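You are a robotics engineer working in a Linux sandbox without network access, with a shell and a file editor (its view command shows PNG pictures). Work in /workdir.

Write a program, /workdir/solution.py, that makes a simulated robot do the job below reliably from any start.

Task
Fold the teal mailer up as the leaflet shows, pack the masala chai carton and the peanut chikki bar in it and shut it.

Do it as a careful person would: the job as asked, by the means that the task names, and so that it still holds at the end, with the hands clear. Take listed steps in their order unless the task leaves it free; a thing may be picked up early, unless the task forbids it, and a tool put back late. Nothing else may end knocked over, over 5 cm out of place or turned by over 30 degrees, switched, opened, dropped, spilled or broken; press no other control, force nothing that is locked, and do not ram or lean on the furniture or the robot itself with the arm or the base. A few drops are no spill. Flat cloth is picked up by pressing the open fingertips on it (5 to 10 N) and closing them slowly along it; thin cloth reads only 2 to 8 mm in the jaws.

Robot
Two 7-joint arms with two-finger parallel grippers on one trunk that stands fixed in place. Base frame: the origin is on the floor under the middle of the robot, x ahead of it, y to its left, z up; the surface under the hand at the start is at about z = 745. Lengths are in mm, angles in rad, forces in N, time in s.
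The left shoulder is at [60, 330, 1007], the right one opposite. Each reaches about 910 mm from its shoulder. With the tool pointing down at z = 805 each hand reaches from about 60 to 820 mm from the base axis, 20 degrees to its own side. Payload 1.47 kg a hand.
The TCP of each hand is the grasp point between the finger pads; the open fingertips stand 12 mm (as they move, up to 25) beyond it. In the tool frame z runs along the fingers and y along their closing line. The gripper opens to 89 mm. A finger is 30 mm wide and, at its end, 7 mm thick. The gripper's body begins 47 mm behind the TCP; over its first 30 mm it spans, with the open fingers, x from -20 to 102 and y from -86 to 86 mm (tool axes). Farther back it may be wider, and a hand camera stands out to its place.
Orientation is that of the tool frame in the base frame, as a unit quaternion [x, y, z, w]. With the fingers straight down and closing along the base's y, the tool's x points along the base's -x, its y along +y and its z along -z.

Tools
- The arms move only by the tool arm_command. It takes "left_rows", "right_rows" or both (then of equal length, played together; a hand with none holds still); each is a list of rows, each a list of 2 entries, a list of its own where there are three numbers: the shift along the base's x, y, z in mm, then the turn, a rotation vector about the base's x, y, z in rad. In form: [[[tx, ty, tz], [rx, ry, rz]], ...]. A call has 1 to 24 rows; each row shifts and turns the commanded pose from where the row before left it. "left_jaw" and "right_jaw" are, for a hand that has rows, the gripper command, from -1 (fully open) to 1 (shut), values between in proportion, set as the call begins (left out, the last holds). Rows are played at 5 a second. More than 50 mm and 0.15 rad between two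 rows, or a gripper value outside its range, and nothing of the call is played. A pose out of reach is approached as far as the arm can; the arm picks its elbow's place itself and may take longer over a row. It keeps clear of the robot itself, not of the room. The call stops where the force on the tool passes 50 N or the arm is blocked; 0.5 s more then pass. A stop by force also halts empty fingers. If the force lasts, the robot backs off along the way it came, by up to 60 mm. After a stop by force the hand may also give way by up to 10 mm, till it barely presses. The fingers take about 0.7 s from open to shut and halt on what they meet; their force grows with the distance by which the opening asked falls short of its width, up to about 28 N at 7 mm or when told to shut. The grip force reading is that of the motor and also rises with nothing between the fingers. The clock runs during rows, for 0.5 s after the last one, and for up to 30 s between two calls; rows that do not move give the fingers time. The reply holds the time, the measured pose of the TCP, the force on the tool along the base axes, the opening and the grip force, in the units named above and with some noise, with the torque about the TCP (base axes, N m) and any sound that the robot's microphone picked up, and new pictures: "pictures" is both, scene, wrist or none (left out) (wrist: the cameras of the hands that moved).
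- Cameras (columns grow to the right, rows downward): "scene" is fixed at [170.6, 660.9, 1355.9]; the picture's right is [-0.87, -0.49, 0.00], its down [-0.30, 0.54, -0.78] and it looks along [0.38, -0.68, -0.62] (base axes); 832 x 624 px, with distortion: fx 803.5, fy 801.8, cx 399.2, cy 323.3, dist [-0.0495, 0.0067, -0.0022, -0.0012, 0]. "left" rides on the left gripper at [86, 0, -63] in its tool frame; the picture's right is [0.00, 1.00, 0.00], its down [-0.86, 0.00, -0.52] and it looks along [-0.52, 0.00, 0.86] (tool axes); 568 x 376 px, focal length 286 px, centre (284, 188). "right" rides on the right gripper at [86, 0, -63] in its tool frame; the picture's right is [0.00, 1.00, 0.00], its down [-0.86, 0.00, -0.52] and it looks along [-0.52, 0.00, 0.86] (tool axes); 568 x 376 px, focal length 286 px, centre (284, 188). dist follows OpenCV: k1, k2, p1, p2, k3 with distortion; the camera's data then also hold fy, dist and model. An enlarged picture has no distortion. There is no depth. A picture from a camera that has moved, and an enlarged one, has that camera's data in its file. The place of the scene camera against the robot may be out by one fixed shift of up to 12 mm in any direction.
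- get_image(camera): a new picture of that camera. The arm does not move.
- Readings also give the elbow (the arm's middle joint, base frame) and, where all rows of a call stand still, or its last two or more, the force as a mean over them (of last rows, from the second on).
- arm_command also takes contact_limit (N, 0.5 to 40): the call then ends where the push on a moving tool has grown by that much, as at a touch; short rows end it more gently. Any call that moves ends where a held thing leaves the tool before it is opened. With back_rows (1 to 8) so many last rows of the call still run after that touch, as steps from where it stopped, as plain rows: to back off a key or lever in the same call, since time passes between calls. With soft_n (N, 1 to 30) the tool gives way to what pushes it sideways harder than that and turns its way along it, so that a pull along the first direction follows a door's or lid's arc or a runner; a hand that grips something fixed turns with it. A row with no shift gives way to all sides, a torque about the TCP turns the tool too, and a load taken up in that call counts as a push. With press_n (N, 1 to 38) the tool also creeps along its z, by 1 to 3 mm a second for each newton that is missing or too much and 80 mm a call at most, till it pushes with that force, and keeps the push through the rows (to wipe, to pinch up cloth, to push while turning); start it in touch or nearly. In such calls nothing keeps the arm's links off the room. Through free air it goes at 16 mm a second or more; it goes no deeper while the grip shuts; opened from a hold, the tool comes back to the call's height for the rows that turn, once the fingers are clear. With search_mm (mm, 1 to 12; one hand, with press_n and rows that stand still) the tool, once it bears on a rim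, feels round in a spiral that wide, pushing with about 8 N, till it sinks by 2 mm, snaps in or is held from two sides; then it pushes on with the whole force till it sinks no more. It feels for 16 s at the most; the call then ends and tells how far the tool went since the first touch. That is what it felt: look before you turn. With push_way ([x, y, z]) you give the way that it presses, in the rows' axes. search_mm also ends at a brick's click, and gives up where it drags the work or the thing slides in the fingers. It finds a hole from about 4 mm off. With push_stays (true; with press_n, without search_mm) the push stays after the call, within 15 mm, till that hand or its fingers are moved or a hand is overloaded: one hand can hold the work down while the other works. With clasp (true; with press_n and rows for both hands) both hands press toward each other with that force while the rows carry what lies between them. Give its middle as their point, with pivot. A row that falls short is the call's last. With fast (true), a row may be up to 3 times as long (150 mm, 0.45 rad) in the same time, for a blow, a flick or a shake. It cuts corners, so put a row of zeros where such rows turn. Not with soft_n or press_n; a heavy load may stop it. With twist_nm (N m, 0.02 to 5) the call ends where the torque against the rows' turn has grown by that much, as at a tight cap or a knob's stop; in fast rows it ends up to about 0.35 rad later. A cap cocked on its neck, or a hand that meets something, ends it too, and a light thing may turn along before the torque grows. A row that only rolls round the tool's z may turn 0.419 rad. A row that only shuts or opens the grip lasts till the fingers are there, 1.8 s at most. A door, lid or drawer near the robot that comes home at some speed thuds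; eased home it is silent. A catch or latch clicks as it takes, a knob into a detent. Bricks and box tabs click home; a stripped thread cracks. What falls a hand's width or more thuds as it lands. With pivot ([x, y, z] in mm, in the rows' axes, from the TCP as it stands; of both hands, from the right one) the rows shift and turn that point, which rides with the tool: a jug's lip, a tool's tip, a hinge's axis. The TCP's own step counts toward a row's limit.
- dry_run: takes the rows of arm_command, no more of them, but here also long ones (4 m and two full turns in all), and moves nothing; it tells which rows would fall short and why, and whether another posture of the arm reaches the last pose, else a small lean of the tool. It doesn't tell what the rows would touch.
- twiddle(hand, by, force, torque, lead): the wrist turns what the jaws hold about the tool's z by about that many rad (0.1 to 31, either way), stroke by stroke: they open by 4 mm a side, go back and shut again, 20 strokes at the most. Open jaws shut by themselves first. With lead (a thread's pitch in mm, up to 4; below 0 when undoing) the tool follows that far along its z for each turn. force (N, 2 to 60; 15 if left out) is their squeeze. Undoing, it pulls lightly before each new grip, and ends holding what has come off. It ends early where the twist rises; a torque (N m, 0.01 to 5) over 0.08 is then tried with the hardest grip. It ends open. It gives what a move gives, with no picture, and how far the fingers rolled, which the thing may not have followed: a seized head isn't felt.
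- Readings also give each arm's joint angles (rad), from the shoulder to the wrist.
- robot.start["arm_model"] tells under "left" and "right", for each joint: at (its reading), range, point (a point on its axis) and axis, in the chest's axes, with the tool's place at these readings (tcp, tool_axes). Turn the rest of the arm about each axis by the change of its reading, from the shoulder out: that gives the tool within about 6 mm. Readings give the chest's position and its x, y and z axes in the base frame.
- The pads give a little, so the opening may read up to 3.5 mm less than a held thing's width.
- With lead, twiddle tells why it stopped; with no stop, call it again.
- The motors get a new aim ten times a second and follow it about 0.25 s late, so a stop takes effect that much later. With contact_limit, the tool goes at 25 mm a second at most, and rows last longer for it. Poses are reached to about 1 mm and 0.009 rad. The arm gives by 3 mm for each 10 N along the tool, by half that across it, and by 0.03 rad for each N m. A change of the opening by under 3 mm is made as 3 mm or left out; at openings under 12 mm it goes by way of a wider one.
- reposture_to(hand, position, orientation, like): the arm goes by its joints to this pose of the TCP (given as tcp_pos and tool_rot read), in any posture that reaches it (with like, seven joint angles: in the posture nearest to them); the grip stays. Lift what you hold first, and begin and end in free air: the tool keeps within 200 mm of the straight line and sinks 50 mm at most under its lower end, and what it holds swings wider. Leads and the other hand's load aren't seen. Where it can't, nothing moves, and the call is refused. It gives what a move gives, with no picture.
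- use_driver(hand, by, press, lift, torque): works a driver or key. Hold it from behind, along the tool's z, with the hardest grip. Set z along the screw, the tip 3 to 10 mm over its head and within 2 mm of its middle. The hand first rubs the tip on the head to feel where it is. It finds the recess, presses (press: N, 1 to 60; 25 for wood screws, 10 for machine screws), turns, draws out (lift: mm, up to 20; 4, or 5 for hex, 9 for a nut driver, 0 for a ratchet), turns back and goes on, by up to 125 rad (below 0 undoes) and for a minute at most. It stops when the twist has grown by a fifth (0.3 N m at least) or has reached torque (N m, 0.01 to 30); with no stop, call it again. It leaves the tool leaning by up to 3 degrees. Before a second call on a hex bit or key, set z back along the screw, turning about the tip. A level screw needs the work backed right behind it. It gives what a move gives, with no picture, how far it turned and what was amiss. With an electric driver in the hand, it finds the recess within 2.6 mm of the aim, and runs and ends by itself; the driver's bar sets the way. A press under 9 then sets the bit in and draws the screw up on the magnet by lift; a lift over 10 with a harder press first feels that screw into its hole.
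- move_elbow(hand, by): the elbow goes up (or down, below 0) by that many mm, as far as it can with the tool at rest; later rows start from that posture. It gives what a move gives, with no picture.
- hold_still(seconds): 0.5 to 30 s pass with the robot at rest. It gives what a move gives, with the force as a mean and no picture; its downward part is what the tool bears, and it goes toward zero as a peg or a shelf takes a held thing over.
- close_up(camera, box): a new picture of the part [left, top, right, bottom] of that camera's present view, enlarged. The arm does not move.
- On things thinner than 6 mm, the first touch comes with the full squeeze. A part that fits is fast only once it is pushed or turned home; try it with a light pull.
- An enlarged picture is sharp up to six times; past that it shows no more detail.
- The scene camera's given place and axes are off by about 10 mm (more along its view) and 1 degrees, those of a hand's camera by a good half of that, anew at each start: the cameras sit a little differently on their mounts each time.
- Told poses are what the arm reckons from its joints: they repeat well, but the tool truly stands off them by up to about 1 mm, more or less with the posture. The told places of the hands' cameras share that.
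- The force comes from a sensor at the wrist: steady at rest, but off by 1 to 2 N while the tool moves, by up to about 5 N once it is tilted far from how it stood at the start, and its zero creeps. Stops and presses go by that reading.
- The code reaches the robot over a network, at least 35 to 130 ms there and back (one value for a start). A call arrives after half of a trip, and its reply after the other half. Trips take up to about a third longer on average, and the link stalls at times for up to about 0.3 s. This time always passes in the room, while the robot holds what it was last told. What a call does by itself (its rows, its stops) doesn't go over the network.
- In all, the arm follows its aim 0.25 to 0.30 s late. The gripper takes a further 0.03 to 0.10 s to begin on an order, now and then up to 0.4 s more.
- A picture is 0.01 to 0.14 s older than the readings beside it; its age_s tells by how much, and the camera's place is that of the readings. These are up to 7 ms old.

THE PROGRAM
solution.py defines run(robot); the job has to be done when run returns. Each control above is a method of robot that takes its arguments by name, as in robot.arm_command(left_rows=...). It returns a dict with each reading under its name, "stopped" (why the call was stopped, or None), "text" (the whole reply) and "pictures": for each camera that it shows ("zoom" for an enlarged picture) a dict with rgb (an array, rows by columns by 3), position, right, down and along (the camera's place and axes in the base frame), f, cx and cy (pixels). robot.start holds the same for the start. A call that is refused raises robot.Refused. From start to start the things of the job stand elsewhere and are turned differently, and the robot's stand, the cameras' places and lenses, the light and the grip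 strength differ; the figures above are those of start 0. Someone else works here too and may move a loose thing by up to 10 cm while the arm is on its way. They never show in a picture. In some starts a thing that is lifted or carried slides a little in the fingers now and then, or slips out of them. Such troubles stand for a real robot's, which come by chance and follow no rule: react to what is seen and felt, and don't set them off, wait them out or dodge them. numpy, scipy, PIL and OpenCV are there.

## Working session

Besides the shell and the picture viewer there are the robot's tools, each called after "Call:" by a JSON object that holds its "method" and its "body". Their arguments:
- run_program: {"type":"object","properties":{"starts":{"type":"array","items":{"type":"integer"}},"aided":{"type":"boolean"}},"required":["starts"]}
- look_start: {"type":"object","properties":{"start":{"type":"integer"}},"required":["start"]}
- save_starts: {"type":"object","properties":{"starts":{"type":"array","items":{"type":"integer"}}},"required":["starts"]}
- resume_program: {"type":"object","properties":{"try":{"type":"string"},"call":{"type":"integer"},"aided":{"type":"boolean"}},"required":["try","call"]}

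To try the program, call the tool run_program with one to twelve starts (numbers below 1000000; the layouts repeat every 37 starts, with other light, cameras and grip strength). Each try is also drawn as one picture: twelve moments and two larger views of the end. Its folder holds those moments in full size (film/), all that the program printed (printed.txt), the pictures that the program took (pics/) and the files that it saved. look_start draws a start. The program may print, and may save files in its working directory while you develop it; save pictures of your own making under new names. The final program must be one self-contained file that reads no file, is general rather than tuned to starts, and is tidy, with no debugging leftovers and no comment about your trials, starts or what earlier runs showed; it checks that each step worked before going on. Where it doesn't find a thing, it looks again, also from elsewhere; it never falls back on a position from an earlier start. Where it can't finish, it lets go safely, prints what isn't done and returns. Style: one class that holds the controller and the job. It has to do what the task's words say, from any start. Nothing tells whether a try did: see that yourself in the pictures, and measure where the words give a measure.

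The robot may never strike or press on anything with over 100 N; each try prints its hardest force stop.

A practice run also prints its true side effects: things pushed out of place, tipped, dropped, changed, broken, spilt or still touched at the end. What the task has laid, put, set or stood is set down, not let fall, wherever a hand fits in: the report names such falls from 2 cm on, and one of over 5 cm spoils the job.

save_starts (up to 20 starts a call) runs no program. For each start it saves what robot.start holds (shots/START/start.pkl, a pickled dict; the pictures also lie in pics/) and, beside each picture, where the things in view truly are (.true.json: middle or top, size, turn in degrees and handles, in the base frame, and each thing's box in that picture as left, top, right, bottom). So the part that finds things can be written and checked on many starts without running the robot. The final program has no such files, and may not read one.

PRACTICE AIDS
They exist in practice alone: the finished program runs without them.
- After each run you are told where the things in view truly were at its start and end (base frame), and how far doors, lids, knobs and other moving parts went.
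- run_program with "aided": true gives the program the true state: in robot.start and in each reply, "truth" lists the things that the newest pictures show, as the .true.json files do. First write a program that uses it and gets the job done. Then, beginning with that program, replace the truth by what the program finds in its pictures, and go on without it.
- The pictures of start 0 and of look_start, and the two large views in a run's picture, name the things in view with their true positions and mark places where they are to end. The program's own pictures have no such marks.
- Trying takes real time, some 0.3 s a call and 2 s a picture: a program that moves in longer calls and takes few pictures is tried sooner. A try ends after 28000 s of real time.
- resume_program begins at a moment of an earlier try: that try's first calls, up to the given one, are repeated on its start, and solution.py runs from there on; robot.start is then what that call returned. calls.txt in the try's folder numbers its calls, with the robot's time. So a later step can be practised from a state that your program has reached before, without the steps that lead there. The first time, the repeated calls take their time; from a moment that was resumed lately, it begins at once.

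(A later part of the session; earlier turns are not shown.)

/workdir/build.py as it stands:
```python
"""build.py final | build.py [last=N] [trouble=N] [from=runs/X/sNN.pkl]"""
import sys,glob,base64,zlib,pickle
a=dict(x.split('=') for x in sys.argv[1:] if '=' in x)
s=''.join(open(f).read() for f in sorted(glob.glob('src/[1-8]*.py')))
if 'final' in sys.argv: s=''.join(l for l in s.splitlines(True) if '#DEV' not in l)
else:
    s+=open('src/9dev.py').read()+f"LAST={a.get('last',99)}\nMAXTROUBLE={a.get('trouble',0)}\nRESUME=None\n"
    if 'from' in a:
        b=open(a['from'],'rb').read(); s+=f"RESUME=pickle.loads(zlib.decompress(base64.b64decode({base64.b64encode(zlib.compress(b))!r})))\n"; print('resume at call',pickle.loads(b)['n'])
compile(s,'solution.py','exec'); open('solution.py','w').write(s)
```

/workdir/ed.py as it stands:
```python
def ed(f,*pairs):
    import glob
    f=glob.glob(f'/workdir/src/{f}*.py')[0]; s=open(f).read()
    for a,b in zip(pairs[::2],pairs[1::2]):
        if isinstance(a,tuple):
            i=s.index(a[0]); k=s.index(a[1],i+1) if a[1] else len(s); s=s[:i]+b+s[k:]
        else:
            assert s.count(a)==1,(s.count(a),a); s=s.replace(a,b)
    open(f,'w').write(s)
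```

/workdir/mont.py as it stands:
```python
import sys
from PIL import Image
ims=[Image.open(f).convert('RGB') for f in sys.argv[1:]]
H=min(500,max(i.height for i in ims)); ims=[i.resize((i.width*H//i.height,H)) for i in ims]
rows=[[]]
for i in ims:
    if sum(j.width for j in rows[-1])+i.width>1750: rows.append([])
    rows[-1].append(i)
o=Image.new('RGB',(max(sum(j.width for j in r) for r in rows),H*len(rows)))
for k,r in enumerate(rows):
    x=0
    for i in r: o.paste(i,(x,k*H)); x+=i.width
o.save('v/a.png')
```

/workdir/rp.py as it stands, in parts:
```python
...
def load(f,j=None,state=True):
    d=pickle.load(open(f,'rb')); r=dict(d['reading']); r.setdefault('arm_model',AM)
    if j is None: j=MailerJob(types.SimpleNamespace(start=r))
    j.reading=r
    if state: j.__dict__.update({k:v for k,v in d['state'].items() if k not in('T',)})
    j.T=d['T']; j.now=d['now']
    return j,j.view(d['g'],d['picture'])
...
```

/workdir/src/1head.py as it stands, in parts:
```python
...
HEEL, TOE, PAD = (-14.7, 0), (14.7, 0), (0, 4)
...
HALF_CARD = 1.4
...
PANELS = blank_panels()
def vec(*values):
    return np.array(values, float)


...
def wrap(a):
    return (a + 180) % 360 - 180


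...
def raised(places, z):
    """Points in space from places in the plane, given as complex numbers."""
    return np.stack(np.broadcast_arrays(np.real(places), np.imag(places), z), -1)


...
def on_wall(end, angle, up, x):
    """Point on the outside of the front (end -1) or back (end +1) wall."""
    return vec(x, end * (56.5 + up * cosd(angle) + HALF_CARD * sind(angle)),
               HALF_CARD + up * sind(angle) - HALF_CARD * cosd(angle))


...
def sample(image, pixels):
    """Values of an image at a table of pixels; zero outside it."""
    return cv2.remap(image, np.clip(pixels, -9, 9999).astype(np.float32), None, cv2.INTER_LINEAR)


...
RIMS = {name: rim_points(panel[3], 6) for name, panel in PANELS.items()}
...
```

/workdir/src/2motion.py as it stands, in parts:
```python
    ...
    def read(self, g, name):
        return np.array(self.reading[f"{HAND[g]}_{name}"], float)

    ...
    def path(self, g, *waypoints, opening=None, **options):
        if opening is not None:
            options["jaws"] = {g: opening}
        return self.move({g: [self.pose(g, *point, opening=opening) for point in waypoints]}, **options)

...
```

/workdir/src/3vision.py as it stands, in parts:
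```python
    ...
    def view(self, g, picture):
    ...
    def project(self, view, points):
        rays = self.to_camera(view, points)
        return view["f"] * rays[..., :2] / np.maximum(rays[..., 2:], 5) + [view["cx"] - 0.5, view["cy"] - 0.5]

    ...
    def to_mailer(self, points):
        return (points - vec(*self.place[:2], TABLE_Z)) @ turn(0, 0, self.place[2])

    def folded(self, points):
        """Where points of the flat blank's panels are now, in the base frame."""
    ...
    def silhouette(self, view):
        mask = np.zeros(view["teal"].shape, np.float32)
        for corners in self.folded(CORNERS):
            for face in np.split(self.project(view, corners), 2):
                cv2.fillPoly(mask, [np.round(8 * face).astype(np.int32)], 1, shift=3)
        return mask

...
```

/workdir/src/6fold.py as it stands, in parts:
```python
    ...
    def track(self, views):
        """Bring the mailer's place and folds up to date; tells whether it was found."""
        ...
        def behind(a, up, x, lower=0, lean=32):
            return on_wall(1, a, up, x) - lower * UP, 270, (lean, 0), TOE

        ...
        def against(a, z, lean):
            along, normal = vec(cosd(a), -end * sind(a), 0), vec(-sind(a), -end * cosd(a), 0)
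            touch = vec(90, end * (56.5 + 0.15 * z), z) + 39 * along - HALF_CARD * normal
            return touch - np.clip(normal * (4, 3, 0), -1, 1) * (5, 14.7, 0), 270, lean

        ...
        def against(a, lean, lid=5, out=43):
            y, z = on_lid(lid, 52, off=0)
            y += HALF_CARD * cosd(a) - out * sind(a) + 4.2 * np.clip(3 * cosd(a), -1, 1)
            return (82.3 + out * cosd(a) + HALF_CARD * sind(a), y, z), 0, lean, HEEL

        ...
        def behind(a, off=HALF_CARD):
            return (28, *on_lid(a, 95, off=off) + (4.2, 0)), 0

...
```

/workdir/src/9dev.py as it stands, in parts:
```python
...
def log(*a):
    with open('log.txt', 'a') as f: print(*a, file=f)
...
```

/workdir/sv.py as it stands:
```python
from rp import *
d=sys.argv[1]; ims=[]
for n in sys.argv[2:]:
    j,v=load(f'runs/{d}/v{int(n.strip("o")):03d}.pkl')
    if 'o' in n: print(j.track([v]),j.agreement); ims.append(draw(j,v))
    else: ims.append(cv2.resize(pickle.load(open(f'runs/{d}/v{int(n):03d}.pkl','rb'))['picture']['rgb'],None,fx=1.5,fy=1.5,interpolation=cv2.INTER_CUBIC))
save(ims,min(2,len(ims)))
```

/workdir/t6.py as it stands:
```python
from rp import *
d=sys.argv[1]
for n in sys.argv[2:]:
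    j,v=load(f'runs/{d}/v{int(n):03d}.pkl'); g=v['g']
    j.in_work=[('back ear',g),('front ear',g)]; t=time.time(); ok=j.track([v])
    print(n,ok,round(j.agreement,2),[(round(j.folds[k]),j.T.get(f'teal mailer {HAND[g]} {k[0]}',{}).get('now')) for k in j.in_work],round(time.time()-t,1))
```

Call:
{"method": "run_program", "body": {"starts": [11,9,19,3], "aided": true}}

```text
start 11: the program ran to its end; ended at 196 s after 101 calls; force stops 0; side effects: gift box is still touched; gift box right back ear is still touched; picture: runs/059_start11/film.png
truly, at the start (base frame, mm): teal mailer middle [475.0, -18.0, 746.0], turned -109.0 degrees; masala chai carton middle [479.0, 277.0, 755.0], turned -63.0 degrees; teal mailer inside top [479.0, -19.0, 748.0], turned -109.0 degrees; peanut chikki bar middle [570.0, -272.0, 753.0], turned -136.0 degrees; teal mailer right lid wing middle [606.0, -174.0, 746.0], turned to 0.0 degrees (shut 90.0, open 0.0); teal mailer right back ear middle [519.0, -154.0, 746.0], turned to 0.0 degrees (shut 90.0, open 0.0); teal mailer right inner wall middle [412.0, -201.0, 746.0], turned to 0.0 degrees (shut 90.0, open 0.0); teal mailer right wall top middle [423.0, -169.0, 746.0], turned to 0.0 degrees (shut 90.0, open 0.0); teal mailer right outer wall middle [434.0, -136.0, 746.0], turned to -0.0 degrees (shut 90.0, open 0.0); teal mailer lid middle [640.0, -74.0, 746.0], turned to -0.0 degrees (shut 90.0, open 0.0); brass sev die middle [458.0, -519.0, 767.0], turned -13.0 degrees; teal mailer back wall middle [558.0, -46.0, 746.0], turned to -0.0 degrees (shut 90.0, open 0.0); teal mailer left front ear middle [430.0, 119.0, 746.0], turned to -0.0 degrees (shut 90.0, open 0.0); teal mailer tuck flap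 middle [718.0, -101.0, 746.0], turned to -0.0 degrees (shut 90.0, open 0.0); die rest middle [414.0, -509.0, 755.0], turned -103.0 degrees; steel gathiya die middle [369.0, -498.0, 767.0], turned -13.0 degrees
truly, at the end (base frame, mm): teal mailer middle [478.0, 2.0, 746.0], turned -103.0 degrees; masala chai carton middle [479.0, 277.0, 755.0], turned -63.0 degrees; teal mailer inside top [482.0, 2.0, 748.0], turned -103.0 degrees; peanut chikki bar middle [570.0, -272.0, 753.0], turned -136.0 degrees; teal mailer right front ear middle [421.0, -76.0, 781.0], turned to 91.9 degrees (shut 90.0, open 0.0); teal mailer right back ear middle [494.0, -93.0, 781.0], turned to 92.1 degrees (shut 90.0, open 0.0); teal mailer front wall middle [417.0, 16.0, 777.0], turned to 78.8 degrees (shut 90.0, open 0.0); teal mailer back wall middle [538.0, -11.0, 778.0], turned to 80.1 degrees (shut 90.0, open 0.0); teal mailer right outer wall middle [450.0, -120.0, 747.0], turned to 0.0 degrees (shut 90.0, open 0.0); teal mailer lid middle [552.0, -14.0, 863.0], turned to 0.8 degrees (shut 90.0, open 0.0); teal mailer right lid wing middle [528.0, -117.0, 863.0], turned to 1.3 degrees (shut 90.0, open 0.0); teal mailer right inner wall middle [435.0, -187.0, 747.0], turned to -0.0 degrees (shut 90.0, open 0.0); teal mailer left outer wall middle [505.0, 124.0, 747.0], turned to 0.0 degrees (shut 90.0, open 0.0); teal mailer left front ear middle [439.0, 129.0, 775.0], turned to -7.7 degrees (shut 90.0, open 0.0); teal mailer left back ear middle [566.0, 100.0, 776.0], turned to -7.6 degrees (shut 90.0, open 0.0); teal mailer left lid wing middle [575.0, 88.0, 863.0], turned to 0.3 degrees (shut 90.0, open 0.0)
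truly, parts that move: teal mailer right lid wing turns from 90 (shut) to 0 (open) degrees: 0 at the start, 0 to 3 on the way, 1.3 at the end; teal mailer right back ear turns from 90 (shut) to 0 (open) degrees: 0 at the start, -20 to 161.4 on the way, 92.1 at the end; teal mailer right inner wall turns from 90 (shut) to 0 (open) degrees: 0 at the start, 0 to 0 on the way, -0 at the end; teal mailer right wall top turns from 90 (shut) to 0 (open) degrees: 0 at the start, 0 to 0.1 on the way, 0.1 at the end; teal mailer right outer wall turns from 90 (shut) to 0 (open) degrees: -0 at the start, -0 to 1.7 on the way, 0 at the end; teal mailer lid turns from 90 (shut) to 0 (open) degrees: -0 at the start, -0 to 6.4 on the way, 0.8 at the end; teal mailer back wall turns from 90 (shut) to 0 (open) degrees: -0 at the start, -0 to 145 on the way, 80.1 at the end; teal mailer left front ear turns from 90 (shut) to 0 (open) degrees: -0 at the start, -21.5 to -0 on the way, -7.7 at the end
Trouble in folding in the left back ear: the mailer has moved.
stopped at step 7

start 9: the program ran to its end; ended at 551 s after 283 calls; force stops 0; side effects: gift box left roll is still touched; picture: runs/059_start9/film.png
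truly, at the start (base frame, mm): teal mailer middle [630.0, 253.0, 746.0], turned 129.0 degrees; masala chai carton middle [363.0, 408.0, 755.0], turned -151.0 degrees; teal mailer inside top [627.0, 251.0, 748.0], turned 129.0 degrees; peanut chikki bar middle [594.0, -69.0, 753.0], turned -72.0 degrees; teal mailer left lid wing middle [560.0, 62.0, 746.0], turned to 0.0 degrees (shut 90.0, open 0.0); teal mailer right inner wall middle [509.0, 404.0, 746.0], turned to 0.0 degrees (shut 90.0, open 0.0); teal mailer right wall top middle [530.0, 378.0, 746.0], turned to 0.0 degrees (shut 90.0, open 0.0); teal mailer right outer wall middle [552.0, 351.0, 746.0], turned to -0.0 degrees (shut 90.0, open 0.0); teal mailer left back ear middle [635.0, 109.0, 746.0], turned to 0.0 degrees (shut 90.0, open 0.0); teal mailer right back ear middle [491.0, 289.0, 746.0], turned to 0.0 degrees (shut 90.0, open 0.0); teal mailer tuck flap middle [430.0, 92.0, 746.0], turned to -0.0 degrees (shut 90.0, open 0.0); teal mailer lid middle [494.0, 144.0, 746.0], turned to -0.0 degrees (shut 90.0, open 0.0); teal mailer right front ear middle [626.0, 397.0, 746.0], turned to -0.0 degrees (shut 90.0, open 0.0); teal mailer right lid wing middle [428.0, 226.0, 746.0], turned to 0.0 degrees (shut 90.0, open 0.0); teal mailer back wall middle [561.0, 198.0, 746.0], turned to -0.0 degrees (shut 90.0, open 0.0); teal mailer left inner wall middle [752.0, 102.0, 746.0], turned to 0.0 degrees (shut 90.0, open 0.0)
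truly, at the end (base frame, mm): teal mailer middle [457.0, 78.0, 746.0], turned -74.0 degrees; masala chai carton middle [448.0, 102.0, 758.0], turned 105.0 degrees; teal mailer inside top [461.0, 79.0, 748.0], turned -74.0 degrees; peanut chikki bar middle [465.0, 39.0, 756.0], turned 104.0 degrees; teal mailer left wall top middle [433.0, 164.0, 809.0], turned to 94.2 degrees (shut 90.0, open 0.0); teal mailer left front ear middle [403.0, 156.0, 777.0], turned to 90.0 degrees (shut 90.0, open 0.0); teal mailer left inner wall middle [434.0, 161.0, 778.0], turned to 86.0 degrees (shut 90.0, open 0.0); teal mailer left outer wall middle [432.0, 167.0, 778.0], turned to 90.3 degrees (shut 90.0, open 0.0); teal mailer left lid wing middle [485.0, 195.0, 865.0], turned to 0.6 degrees (shut 90.0, open 0.0); teal mailer front wall middle [403.0, 62.0, 778.0], turned to 90.0 degrees (shut 90.0, open 0.0); teal mailer lid middle [514.0, 94.0, 864.0], turned to -1.2 degrees (shut 90.0, open 0.0); teal mailer back wall middle [512.0, 93.0, 778.0], turned to 89.4 degrees (shut 90.0, open 0.0); teal mailer tuck flap middle [491.0, 87.0, 932.0], turned to 65.4 degrees (shut 90.0, open 0.0); teal mailer right lid wing middle [513.0, 9.0, 866.0], turned to 93.0 degrees (shut 90.0, open 0.0); teal mailer right wall top middle [481.0, -9.0, 809.0], turned to 92.8 degrees (shut 90.0, open 0.0); teal mailer right inner wall middle [480.0, -6.0, 778.0], turned to 86.5 degrees (shut 90.0, open 0.0)
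truly, parts that move: teal mailer left lid wing turns from 90 (shut) to 0 (open) degrees: 0 at the start, 0 to 2.9 on the way, 0.6 at the end; teal mailer right inner wall turns from 90 (shut) to 0 (open) degrees: 0 at the start, 0 to 109.2 on the way, 86.5 at the end; teal mailer right wall top turns from 90 (shut) to 0 (open) degrees: 0 at the start, 0 to 97.9 on the way, 92.8 at the end; teal mailer right outer wall turns from 90 (shut) to 0 (open) degrees: -0 at the start, -0.1 to 90.5 on the way, 89.6 at the end; teal mailer left back ear turns from 90 (shut) to 0 (open) degrees: 0 at the start, -27.8 to 161.8 on the way, 90 at the end; teal mailer right back ear turns from 90 (shut) to 0 (open) degrees: 0 at the start, -27.8 to 160.1 on the way, 89.5 at the end; teal mailer tuck flap turns from 90 (shut) to 0 (open) degrees: -0 at the start, -0.6 to 115.9 on the way, 65.4 at the end; teal mailer lid turns from 90 (shut) to 0 (open) degrees: -0 at the start, -6.6 to 6 on the way, -1.2 at the end
Trouble in folding the right lid wing: the wing is not folded.
stopped at step 14

start 19: the program ran to its end; ended at 50 s after 36 calls; force stops 1, the hardest at 50 N; side effects: gift box is still touched; gift box front is still touched; picture: runs/059_start19/film.png
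truly, at the start (base frame, mm): teal mailer middle [600.0, -124.0, 746.0], turned -113.0 degrees; masala chai carton middle [594.0, 158.0, 755.0], turned -50.0 degrees; teal mailer inside top [604.0, -125.0, 748.0], turned -113.0 degrees; peanut chikki bar middle [705.0, -414.0, 753.0], turned -124.0 degrees; press cap middle [462.0, -657.0, 793.0], turned -8.0 degrees; teal mailer left front ear middle [565.0, 16.0, 746.0], turned to -0.0 degrees (shut 90.0, open 0.0); press piston middle [473.0, -754.0, 760.0], turned -8.0 degrees; teal mailer front wall middle [519.0, -89.0, 746.0], turned to 0.0 degrees (shut 90.0, open 0.0); teal mailer left outer wall middle [649.0, -9.0, 746.0], turned to -0.0 degrees (shut 90.0, open 0.0); teal mailer left wall top middle [663.0, 24.0, 746.0], turned to 0.0 degrees (shut 90.0, open 0.0); steel gathiya die middle [542.0, -582.0, 767.0], turned -8.0 degrees; teal mailer left inner wall middle [676.0, 55.0, 746.0], turned to 0.0 degrees (shut 90.0, open 0.0); gram flour dough middle [477.0, -866.0, 781.0], turned -8.0 degrees; dough saucer middle [477.0, -866.0, 749.0], turned -8.0 degrees; teal mailer right front ear middle [475.0, -195.0, 746.0], turned to -0.0 degrees (shut 90.0, open 0.0); die rest middle [588.0, -589.0, 755.0], turned -98.0 degrees
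truly, at the end (base frame, mm): teal mailer middle [538.0, -121.0, 746.0], turned -98.0 degrees; masala chai carton middle [594.0, 158.0, 755.0], turned -50.0 degrees; teal mailer inside top [542.0, -121.0, 748.0], turned -98.0 degrees; peanut chikki bar middle [705.0, -414.0, 753.0], turned -124.0 degrees; teal mailer front wall middle [503.0, -116.0, 769.0], turned to 134.3 degrees (shut 90.0, open 0.0); teal mailer back wall middle [625.0, -133.0, 746.0], turned to -0.0 degrees (shut 90.0, open 0.0); teal mailer right front ear middle [486.0, -229.0, 768.0], turned to -1.4 degrees (shut 90.0, open 0.0); teal mailer left outer wall middle [555.0, 3.0, 747.0], turned to 0.0 degrees (shut 90.0, open 0.0); teal mailer left back ear middle [639.0, -19.0, 747.0], turned to 0.0 degrees (shut 90.0, open 0.0); teal mailer left front ear middle [518.0, -2.0, 768.0], turned to -1.4 degrees (shut 90.0, open 0.0); teal mailer right outer wall middle [520.0, -244.0, 747.0], turned to 0.1 degrees (shut 90.0, open 0.0); teal mailer left wall top middle [560.0, 38.0, 747.0], turned to 0.1 degrees (shut 90.0, open 0.0); teal mailer right wall top middle [515.0, -279.0, 747.0], turned to 0.1 degrees (shut 90.0, open 0.0); teal mailer lid middle [710.0, -145.0, 746.0], turned to -0.0 degrees (shut 90.0, open 0.0); teal mailer left inner wall middle [565.0, 71.0, 747.0], turned to 0.0 degrees (shut 90.0, open 0.0); teal mailer right back ear middle [607.0, -247.0, 747.0], turned to 0.1 degrees (shut 90.0, open 0.0)
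truly, parts that move: teal mailer left front ear turns from 90 (shut) to 0 (open) degrees: -0 at the start, -1.4 to -0 on the way, -1.4 at the end; teal mailer front wall turns from 90 (shut) to 0 (open) degrees: 0 at the start, 0 to 134.6 on the way, 134.3 at the end; teal mailer left outer wall turns from 90 (shut) to 0 (open) degrees: -0 at the start, -0 to -0 on the way, 0 at the end; teal mailer left wall top turns from 90 (shut) to 0 (open) degrees: 0 at the start, 0 to 0.1 on the way, 0.1 at the end; teal mailer left inner wall turns from 90 (shut) to 0 (open) degrees: 0 at the start, 0 to 0 on the way, 0 at the end; teal mailer right front ear turns from 90 (shut) to 0 (open) degrees: -0 at the start, -1.4 to -0 on the way, -1.4 at the end; teal mailer right outer wall turns from 90 (shut) to 0 (open) degrees: -0 at the start, -0 to 0.1 on the way, 0.1 at the end; teal mailer right wall top turns from 90 (shut) to 0 (open) degrees: 0 at the start, 0 to 0.1 on the way, 0.1 at the end
Trouble in folding up the front wall: the arm was stopped (stopped in row 7 (left hand): the force on the tool passed its limit at 50 N (the readings are from after the stop); the commanded pose is now the measured one).
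stopped at step 2

start 3: the program ran to its end; ended at 415 s after 220 calls; force stops 0; side effects: none; picture: runs/059_start3/film.png
truly, at the start (base frame, mm): teal mailer middle [430.0, 121.0, 746.0], turned -80.0 degrees; masala chai carton middle [429.0, 418.0, 755.0], turned -45.0 degrees; teal mailer inside top [434.0, 122.0, 748.0], turned -80.0 degrees; peanut chikki bar middle [511.0, -142.0, 753.0], turned 32.0 degrees; teal mailer right inner wall middle [463.0, -70.0, 746.0], turned to 0.0 degrees (shut 90.0, open 0.0); teal mailer right wall top middle [457.0, -36.0, 746.0], turned to 0.0 degrees (shut 90.0, open 0.0); teal mailer left inner wall middle [397.0, 313.0, 746.0], turned to 0.0 degrees (shut 90.0, open 0.0); teal mailer right outer wall middle [451.0, -2.0, 746.0], turned to -0.0 degrees (shut 90.0, open 0.0); teal mailer left wall top middle [403.0, 279.0, 746.0], turned to 0.0 degrees (shut 90.0, open 0.0); teal mailer left outer wall middle [409.0, 245.0, 746.0], turned to -0.0 degrees (shut 90.0, open 0.0); teal mailer left back ear middle [496.0, 249.0, 746.0], turned to 0.0 degrees (shut 90.0, open 0.0); teal mailer right front ear middle [364.0, -7.0, 746.0], turned to -0.0 degrees (shut 90.0, open 0.0); teal mailer right back ear middle [535.0, 23.0, 746.0], turned to 0.0 degrees (shut 90.0, open 0.0); teal mailer left front ear middle [325.0, 220.0, 746.0], turned to -0.0 degrees (shut 90.0, open 0.0); teal mailer left lid wing middle [584.0, 255.0, 746.0], turned to 0.0 degrees (shut 90.0, open 0.0); teal mailer back wall middle [517.0, 136.0, 746.0], turned to -0.0 degrees (shut 90.0, open 0.0)
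truly, at the end (base frame, mm): teal mailer middle [449.0, 135.0, 746.0], turned -75.0 degrees; masala chai carton middle [442.0, 156.0, 758.0], turned -75.0 degrees; teal mailer inside top [453.0, 136.0, 748.0], turned -75.0 degrees; peanut chikki bar middle [499.0, -113.0, 753.0], turned 83.0 degrees; teal mailer right lid wing middle [532.0, 48.0, 865.0], turned to 1.0 degrees (shut 90.0, open 0.0); teal mailer right wall top middle [473.0, 48.0, 809.0], turned to 93.5 degrees (shut 90.0, open 0.0); teal mailer right outer wall middle [474.0, 45.0, 778.0], turned to 89.6 degrees (shut 90.0, open 0.0); teal mailer right inner wall middle [472.0, 51.0, 778.0], turned to 85.9 degrees (shut 90.0, open 0.0); teal mailer left lid wing middle [477.0, 251.0, 865.0], turned to 1.4 degrees (shut 90.0, open 0.0); teal mailer tuck flap middle [505.0, 150.0, 947.0], turned to -0.0 degrees (shut 90.0, open 0.0); teal mailer left wall top middle [426.0, 222.0, 809.0], turned to 92.9 degrees (shut 90.0, open 0.0); teal mailer lid middle [505.0, 150.0, 864.0], turned to 0.6 degrees (shut 90.0, open 0.0); teal mailer left front ear middle [396.0, 214.0, 777.0], turned to 89.5 degrees (shut 90.0, open 0.0); teal mailer left outer wall middle [425.0, 225.0, 778.0], turned to 89.6 degrees (shut 90.0, open 0.0); teal mailer left inner wall middle [427.0, 218.0, 778.0], turned to 86.4 degrees (shut 90.0, open 0.0); die rest middle [604.0, -315.0, 755.0], turned -76.0 degrees
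truly, parts that move: teal mailer right inner wall turns from 90 (shut) to 0 (open) degrees: 0 at the start, 0 to 109.1 on the way, 85.9 at the end; teal mailer right wall top turns from 90 (shut) to 0 (open) degrees: 0 at the start, 0 to 99.5 on the way, 93.5 at the end; teal mailer left inner wall turns from 90 (shut) to 0 (open) degrees: 0 at the start, 0 to 109.6 on the way, 86.4 at the end; teal mailer right outer wall turns from 90 (shut) to 0 (open) degrees: -0 at the start, -0 to 90.5 on the way, 89.6 at the end; teal mailer left wall top turns from 90 (shut) to 0 (open) degrees: 0 at the start, -0.1 to 93.9 on the way, 92.9 at the end; teal mailer left outer wall turns from 90 (shut) to 0 (open) degrees: -0 at the start, -0.5 to 90.5 on the way, 89.6 at the end; teal mailer left back ear turns from 90 (shut) to 0 (open) degrees: 0 at the start, -17.1 to 161.9 on the way, 89.5 at the end; teal mailer right front ear turns from 90 (shut) to 0 (open) degrees: -0 at the start, -24.1 to 161.5 on the way, 89.5 at the end
Trouble in packing the peanut chikki bar: the peanut chikki bar slipped out of the fingers.
stopped at step 12
```

```bash
cd /workdir; cat > lg.sh <<'E'
#!/bin/bash
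# lg.sh run [n lines]
for d in runs/$1*; do echo == $d; sed -E 's/ (ok|FAIL) ([0-9.]+) \[[^]]*\]/ \1 \2/; s/; the commanded pose is now the measured one//; s/ +/ /g; s/^STEP ([0-9]+) .* call/S\1/' $d/log.txt | grep -v 'held thing left' | tail -${2:-12} | cut -c1-220; done
E
chmod +x lg.sh; ./lg.sh 059 14
```

```text
== runs/059_start11
S3 39 t 55.8
 look 58 r ok 0.87 [476.5 -1. 257. ] err [-2. 0. 0. 0.] F=87/84 B=25/25
S4 58 t 95.0
 look 67 r ok 0.90 [478.7 -0.7 257.2] err [-1.7 -0.1 -0.2 0. ] F=87/83 B=86/85
S5 67 t 123.9
 look 72 l ok 0.82 [476.9 0.5 257.5] err [-1.7 0.7 -0.5 0. ] F=87/83 B=85/nan rbe=-3/-8
 look 76 r ok 0.92 [477.7 0.4 257.4] err [-1.6 -0.1 -0.4 0. ] F=87/83 B=86/84 rbe=-4/-8
 look 83 r ok 0.88 [477.8 0.4 257.3] err [-1.7 -0.1 -0.3 0. ] F=87/83 B=80/79 rbe=93/93
S6 83 t 154.0
 look 90 r ok 0.93 [477.8 0.2 257.2] err [-1.8 -0.2 -0.2 0. ] F=87/79 B=80/79 rfe=99/95
S7 90 t 172.6
 look 96 r ok 0.87 [476.9 1.2 257.5] err [-1. 0.9 -0.5 0. ] F=82/79 B=80/nan lbe=-3/-8
 look 100 l ok 0.62 [488.8 -4.2 261.3] err [ -4.5 -11.7 -4.3 0. ] F=82/79 B=84/80 rfe=99/92 lbe=5/-8
TROUBLE 100 the mailer has moved
== runs/059_start19
S0 0 t 0.0
S1 18 t 22.8
 slid to [ 529.7 -119.5 262. ] crowding 0.0 goal [589.-128.j 262. +0.j]
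 look 25 r ok 0.97 [ 533.3 -120.5 260.5] err [-0.5 -0.4 0.5 0. ] F=0/nan B=0/-0
S2 25 t 33.8
 look 28 l ok 0.99 [ 533.6 -120.5 260.6] err [-0.4 -0.7 0.4 0. ] F=-0/nan B=0/-0
 look 32 r ok 1.00 [ 532.9 -121.1 260.6] err [-1.1 -0. 0.4 0. ] F=-1/0 B=0/0
 ! 35 ['stopped in row 7 (left hand): the force on the tool passed its limit at 50 N (the readings are from after the stop)']
TROUBLE 35 the arm was stopped (stopped in row 7 (left hand): the force on the tool passed its limit at 50 N (the readings are from after the stop))
== runs/059_start3
 look 161 r ok 0.90 [448.1 133.7 285. ] err [-0.6 -0.9 1. 0. ] F=91/90 B=88/88 rO=4/0 lfe=96/90 lbe=95/90
 ! 176 ['heard: click, click']
 look 184 r ok 0.90 [449.7 134.2 284.7] err [-1. -0.5 0.3 0. ] F=91/90 B=90/89 rfe=96/90 rO=90/nan lfe=96/90 lbe=95/90
S11 184 t 365.3
 look 190 l ok 0.85 [449.4 135.2 285.3] err [ 0.1 -0.4 -0.3 0. ] F=91/nan B=91/nan rfe=96/90 lfe=96/90
 sight 194 [428.4 418.1 134.9] [[0.27, 428.42, 418.12, 134.94]] ([429.0, 418.0, 755.0], 135.0, 0)
 look 199 r ok 0.92 [449.7 134.5 285.1] err [-0.7 -0.5 -0.1 0. ] F=92/nan B=90/nan rfe=96/90 lfe=96/90 lbe=95/90
 sight 201 None [] ([442.0, 157.0, 830.0], 105.0, 0)
 sight 205 [444.3 157.5 105.4] [[0.26, 444.34, 157.5, 105.41]] ([442.0, 156.0, 758.0], 105.0, 0)
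S12 206 t 397.1
 look 209 r ok 0.93 [449.9 134.3 285.1] err [-0.9 -0.7 -0.1 0. ] F=92/nan B=90/nan rfe=96/90 lfe=96/90
 sight 213 [ 510.3 -143.2 32.4] [[0.27, 510.26, -143.19, 32.43]] ([511.0, -142.0, 753.0], 32.0, 0)
 look 218 l ok 0.90 [449.4 135. 285.4] err [-0.1 -0.4 -0.4 0. ] F=93/nan B=91/nan rfe=96/90 rbe=95/90
TROUBLE 219 the peanut chikki bar slipped out of the fingers
== runs/059_start9
 sight 236 [447.1 98.8 102.3] [[0.25, 447.12, 98.82, 102.29]] ([444.0, 98.0, 758.0], 102.0, 0)
S12 237 t 459.9
 look 240 r ok 0.93 [451.6 74.1 282.4] err [-0. -0.6 0.6 0. ] F=88/nan B=91/nan rfe=96/90 lfe=96/90
 sight 244 [595.1 -68.4 108.4] [[0.27, 595.07, -68.38, 108.38]] ([594.0, -69.0, 753.0], 108.0, 0)
 look 249 l ok 0.89 [451.9 74. 282.6] err [-0.2 -0.9 0.4 0. ] F=88/nan B=91/89 rfe=96/90 lfe=96/90
 sight 252 None [] ([459.0, 40.0, 828.0], 103.0, 0)
 sight 256 [459.9 39. 102.8] [[0.25, 459.89, 39.04, 102.75]] ([459.0, 39.0, 756.0], 103.0, 0)
S13 257 t 492.1
 look 262 l ok 0.94 [452.8 76.4 284.6] err [-1. -1.6 -0.6 0. ] F=93/nan B=91/nan flap=-1/0 lbe=95/90
 look 266 r ok 0.92 [452.2 76.7 284. ] err [-0.3 -0.1 -0. 0. ] F=93/90 B=91/90 flap=0/0 lfe=96/90 lbe=95/90
 look 276 r ok 0.89 [455.9 77.1 284.8] err [0.1 0.1 0.2 0. ] F=93/90 B=92/90 flap=66/66 lfe=96/90 lbe=95/90
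S14 276 t 533.8
 look 282 r ok 0.94 [457. 77.8 285.5] err [-0.2 0. 0.5 0. ] F=93/90 B=89/89 rw=18/93 lfe=96/90 lbe=95/90
TROUBLE 282 the wing is not folded
```

```bash
cd /workdir && tail -3 runs/059_start19/moves.txt; tail -2 runs/059_start19/q.txt; grep -h fold_front runs/059_start{3,9}/moves.txt | awk 'NR%5==3'; tail -5 runs/059_start3/moves.txt; tail -3 runs/059_start3/calls.txt | cut -c1-300; python3 sv.py 059_start11 100o; cp v/a.png v/b.png; python3 sv.py 059_start9 282o; cp v/a.png v/c.png;  python3 mont.py $(ls runs/059_start19/pics/*scene.png | tail -1) v/b.png v/c.png
```

```text
33 45.7 fold_front 804 r[  38.4 -140.8   16.9] F[-0.1  0.2 -0.2] w0.0 l[28.6 30.3  3.7] F[-0.6 -1.6 28.1] w0.0
34 48.3 fold_front 805 r[ 39.4 -96.7  34.6] F[ 0.4 -2.  -3.7] w0.0 l[28.6 30.3  3.7] F[-0.7 -1.5 28.3] w0.0
35 50.2 fold_front 807 r[ 38.5 -29.4  37.5] F[ 0.1 -0.4  2.5] w0.0 l[29.6 31.8  5.2] F[-1.   1.3  2.9] w0.0
34 fold_front 805 [ 0.1  0.   0.4  2.6 -1.4  0.3  2. ] [ 116. -305. 1298.] [ 0.3  0.8  0.3  1.6  0.6  0.6 -0.2] [ 288.  239. 1176.]
35 fold_front 807 [-0.1  0.2  0.5  2.4 -0.5  0.4  1. ] [ 167. -315. 1284.] [ 0.3  0.8  0.3  1.6  0.6  0.6 -0.2] [ 287.  240. 1177.]
35 51.5 fold_front 807 r[ 39.  -26.7  30.2] F[ 2.1 -5.8  7. ] w0.0 l[29.  30.2  3.5] F[-2.1 -2.1 27.9] w0.0
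57 89.3 fold_front 807 r[28.  30.6  3.8] F[-1.4 -0.7 27.2] w0.0 l[ 38.3 -27.3  29.4] F[-0.2 -7.   6.2] w0.0
214 407.6 pick 1089 r[285.7 -13.7  32.9] F[-0.1  0.5  0.8] w66.1 l[136.9 -67.6 234.8] F[-0.1  0.2  0.1] w0.0
215 409.3 pick 1091 r[285.6 -13.8   8.1] F[-0.2  0.4  0.7] w66.1 l[136.9 -67.7 234.8] F[-0.2  0.3 -0.1] w0.0
216 410.9 pick 1093 r[285.6 -13.9   4.1] F[-0.2  0.3  0.8] w41.9 l[136.9 -67.7 234.8] F[-0.1 -0.2 -0.2] w0.0
217 411.8 park 708 r[285.6 -13.9   4.1] F[-0.2  0.4  0.8] w41.9 l[136.9 -67.7 234.8] F[-0.2 -0.  -0.1] w0.0
219 415.0 pack 1113 r[246.3 -15.4  81.1] F[-0.1  0.4  0.6] w37.6 l[136.5 -66.7 234.8] F[-0.1 -0.1  0. ] w0.0
218 411.9 s get_image
219 415.0 s arm_command
220 415.1 s get_image
True 0.616580310880829
True 0.9424083769633508
```

View /workdir/v/a.png

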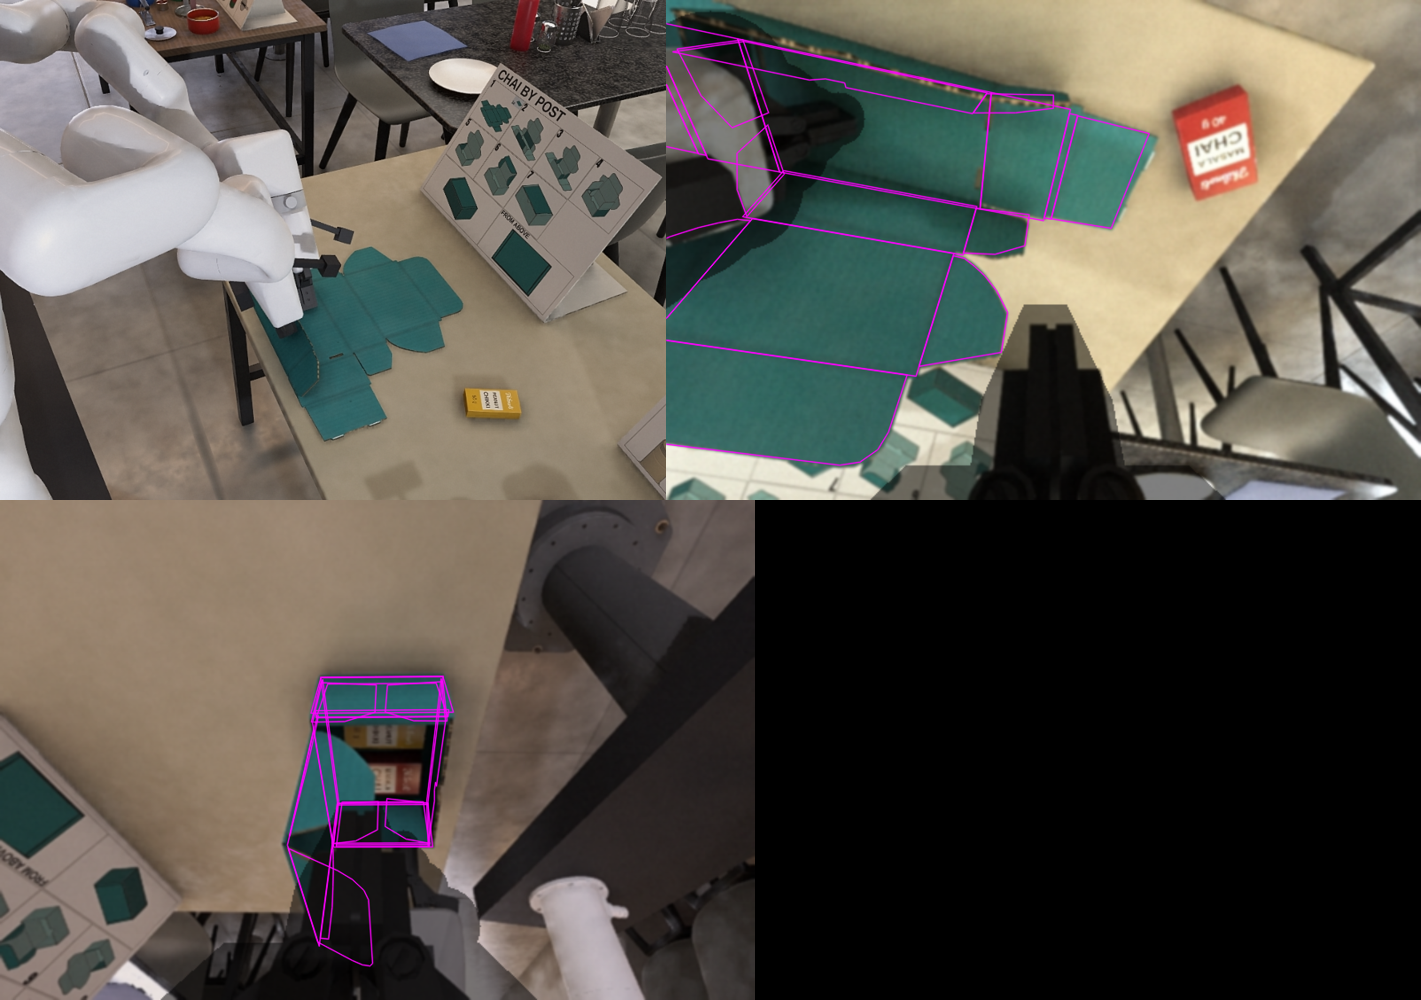

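```bash
cd /workdir && cat > t8.py <<'E'
"""tracking regression on recorded looks: t8.py sigma runs..."""
from rp import *
import re
from multiprocessing import Pool
cv2.setNumThreads(1)
def one(a):
    f,sig=a; j,v=load(f); m=j.T['teal mailer']
    if 'teal mailer' not in j.now: return None
    r=np.random.default_rng(abs(hash(int(f[-7:-4]))))
    j.place=j.place+r.normal(0,1,3)*[sig,sig,sig/3]
    ok=j.track([v]); return f[5:],ok,round(j.agreement,2),np.r_[j.to_mailer(vec(*m['centre']))[:2],wrap(m['yaw']-j.place[2])]
if __name__=='__main__':
    F=[f'{d}/v{int(n):03d}.pkl' for p in sys.argv[2:] for d in sorted(glob.glob(f'runs/{p}*')) for n in re.findall(r' look (\d+)',open(d+'/log.txt').read())]
    with Pool(2) as p: R=[r for r in p.map(one,[(f,float(sys.argv[1])) for f in F]) if r]
    E=np.array([r[3] for r in R]); bad=abs(E*[1,1,1.5]).max(1)>3.5
    print(len(R),'rms',np.sqrt((E[~bad]**2).mean(0)).round(2).tolist(),'agreement pct',np.percentile([r[2] for r in R],[5,25,50]).round(2).tolist(),'bad',bad.sum())
    for r,b in list(zip(R,bad)):
        if b or not r[1]: print('  ',*r)
E
export OMP_NUM_THREADS=1 OPENBLAS_NUM_THREADS=1; python3 t8.py 0 059; python3 t8.py 6 059
python3 - <<'E'
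from ed import ed
ed('3',('        card = cv2.morph','        return view'),'''        teal = cv2.morphologyEx(np.uint8(teal), cv2.MORPH_CLOSE, np.ones((7, 7)))
        brown = cv2.morphologyEx(rgb[..., 0], cv2.MORPH_TOPHAT, np.ones((9, 9))) / (rgb[..., 0] + 20)
        view.update(clear=clear, green=green, teal=np.where(teal, np.float32(1), -clear),
                    cut_edges=cv2.GaussianBlur(brown * teal * clear, (0, 0), 1.5))
''','view["card"]','view["teal"]')
E
python3 t8.py 0 059; python3 t8.py 6 059
```

```text
73 rms [0.94, 0.63, 0.38] agreement pct [0.73, 0.86, 0.92] bad 4
   059_start11/v100.pkl True 0.62 [ -4.5 -11.7  -4.3]
   059_start9/v111.pkl False 0.5 [ -4.6 -13.1  -3.8]
   059_start9/v125.pkl False 0.51 [  4.6 -13.9   4.4]
   059_start9/v136.pkl False 0.45 [  4.9 -13.7   4.7]
73 rms [0.89, 0.64, 0.38] agreement pct [0.51, 0.86, 0.91] bad 6
   059_start11/v090.pkl False 0.49 [  2.4 -11.8   3.3]
   059_start3/v068.pkl False 0.37 [  3.7 -17.9   4.8]
   059_start3/v108.pkl False 0.42 [ -3.4 -13.8  -4.5]
   059_start9/v111.pkl False 0.52 [ -4.3 -13.1  -3.8]
   059_start9/v125.pkl False 0.56 [  4.7 -14.    4.5]
   059_start9/v136.pkl False 0.46 [  4.5 -13.7   4.6]
73 rms [1.0, 0.59, 0.36] agreement pct [0.8, 0.85, 0.9] bad 0
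73 rms [1.0, 0.61, 0.36] agreement pct [0.8, 0.85, 0.9] bad 0
```

```bash
cd /workdir && export OMP_NUM_THREADS=1 OPENBLAS_NUM_THREADS=1; python3 t8.py 15 059 | head -8; python3 t6.py 058_start11 71 77 83 96 103; cat > t7.py <<'E'
from rp import *
j,v=load(f'runs/{sys.argv[1]}/v{int(sys.argv[2]):03d}.pkl'); W=j.in_work; j.in_work=[]; j.track([v])
middles = {panel: raised(points, HALF_CARD) for panel, (points, _) in RIMS.items()}
for name in W:
    o=[]; e=j.folds[name]
    for a in range(0,125,6):
        j.folds[name]=a; rim=j.folded(middles)[list(PANELS).index(name)]
        o.append((a,(j.silhouette(v)*v['teal']).sum(),150*sample(v['cut_edges'],j.project(v,rim)[None]).sum()))
    o=np.array(o); o[:,1]-=o[:,1].max(); print(name,e);print(o.T.round().astype(int)); j.folds[name]=e
E
python3 t7.py 059_start9 282; sed -n '/^27[0-9]\|^28/p' runs/059_start9/moves.txt
```

```text
73 rms [0.97, 0.62, 0.38] agreement pct [0.79, 0.85, 0.89] bad 1
   059_start9/v249.pkl False 0.4 [40.3 -0.9  0.6]
71 True 0.8 [(74, 69.9), (-11, -9.4)] 0.2
77 True 0.8 [(74, 69.9), (96, 92.3)] 0.2
83 True 0.76 [(69, 69.9), (96, 92.3)] 0.2
96 True 0.74 [(91, 91.0), (-10, -9.4)] 0.2
103 True 0.78 [(91, 91.0), (93, 92.7)] 0.2
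('wing', 1) 93.94330708827673
[[    0     6    12    18    24    30    36    42    48    54    60    66    72    78    84    90    96   102   108   114   120]
 [-1305  -840  -402   -14   -14     0     0     0     0     0     0     0     0     0     0     0     0     0     0     0     0]
 [   15    17    26    82   101   122   129   111   108   111   111   118   124   151   193   244   219   151   109    82    69]]
28 42.8 slide_blank 671 r[-94.4 149.2   5.5] F[2.5 1.5 7.7] w0.0 l[-166.9   -0.3    3.7] F[-2.7 -3.6  9. ] w0.0
270 524.3 fold_flap 970 r[ 45.2  52.7 165. ] F[-2.4  0.5  0.5] w3.3 l[ 72.7 -21.4  69.2] F[ 0.  -3.1 20.1] w0.0
271 526.5 fold_flap 971 r[ 45.6  33.2 181.5] F[-0.6  2.3  0.7] w3.3 l[ 72.8 -21.3  69.2] F[-0.  -3.  19.6] w0.0
272 528.1 fold_flap 972 r[ 44.9  33.7 182. ] F[-2.1  1.9  0.4] w36.0 l[ 72.8 -21.3  69.2] F[-0.3 -2.7 20. ] w0.0
273 530.4 fold_flap 973 r[135.8  12.5 250.1] F[-1.6  1.   0.4] w36.0 l[ 72.8 -21.3  69.2] F[ 0.1 -2.7 19.7] w0.0
274 532.5 park 708 r[174.7   8.9 235.8] F[-0.3 -0.5 -0.1] w0.0 l[ 72.8 -21.3  69.2] F[ 0.1 -2.8 20.2] w0.0
275 533.8 repose 329 r[175.    9.5 235.5] F[-0.2 -0.5  0. ] w0.0 l[ 72.8 -21.2  69.2] F[-0.1 -3.  20.3] w0.0
277 537.0 fold_wing 985 r[136.   86.  106.6] F[-0.8  0.2  0.1] w0.0 l[ 73.6 -23.8  69.2] F[-0.3 -2.8 19.9] w0.0
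278 542.4 fold_wing 987 r[ 51.6  51.8 106.9] F[-1.3 -1.3  0.5] w0.0 l[ 73.7 -23.   69.5] F[ 0.5 -1.5 18.6] w0.0
279 545.9 fold_wing 987 r[ 52.   52.  106.9] F[-1. -1.  1.] w0.0 l[ 73.7 -23.   69.5] F[ 0.4 -1.2 18.7] w0.0
280 549.7 fold_wing 989 r[170.3 -19.7 139.8] F[-0.8  0.1  0.1] w0.0 l[ 73.6 -23.   69.4] F[-0.2 -1.4 20.5] w0.0
281 551.0 park 708 r[175.4  10.2 235.2] F[-0.4 -0.3  0.2] w0.0 l[ 73.6 -23.   69.4] F[-0.6 -1.5 21. ] w0.0
```

```bash
cd /workdir && python3 - <<'E'
from ed import ed
ed('6',('        self.path(g, *[(on_wall(-1, a, up, 40), 90, (0, -lean), TOE)','        self.folds["front ear", 1]'),'''        self.path(g, against(75, 28), against(90, 25), against(110, 20), against(122, 15))
        self.path(g, against(136, 12), against(150, 10), step=3, dwell=20)
        self.path(g, against(125, 8), against(100, 8), against(70, 8), ((55, -110, 100), 90))
''',
'''        if self.folds["front"] < 20:
            self.arrange''','''        def against(a, lean):
            return on_wall(-1, a, 53, 40), 90, (0, -lean), TOE

        if self.folds["front"] < 20:
            self.arrange''',
'''behind(120, 120, 90),
                  behind(130, 100, 76), behind(138, 75, 68), behind(142, 58, 62), behind(147, 54, 60), step=25, dwell=45)''',
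'''behind(120, 120, 90),
                  step=25)
        self.path(g, behind(130, 100, 76), behind(138, 75, 68), behind(142, 58, 62), behind(147, 54, 60), step=8, dwell=36)''')
ed('1','"blank": ((30, 30, 3), 90, 33, PAD, 26)','"blank": ((30, 30, 3), 90, 33, PAD, 20)')
E
python3 build.py trouble=3
```

```text
(no output)
```

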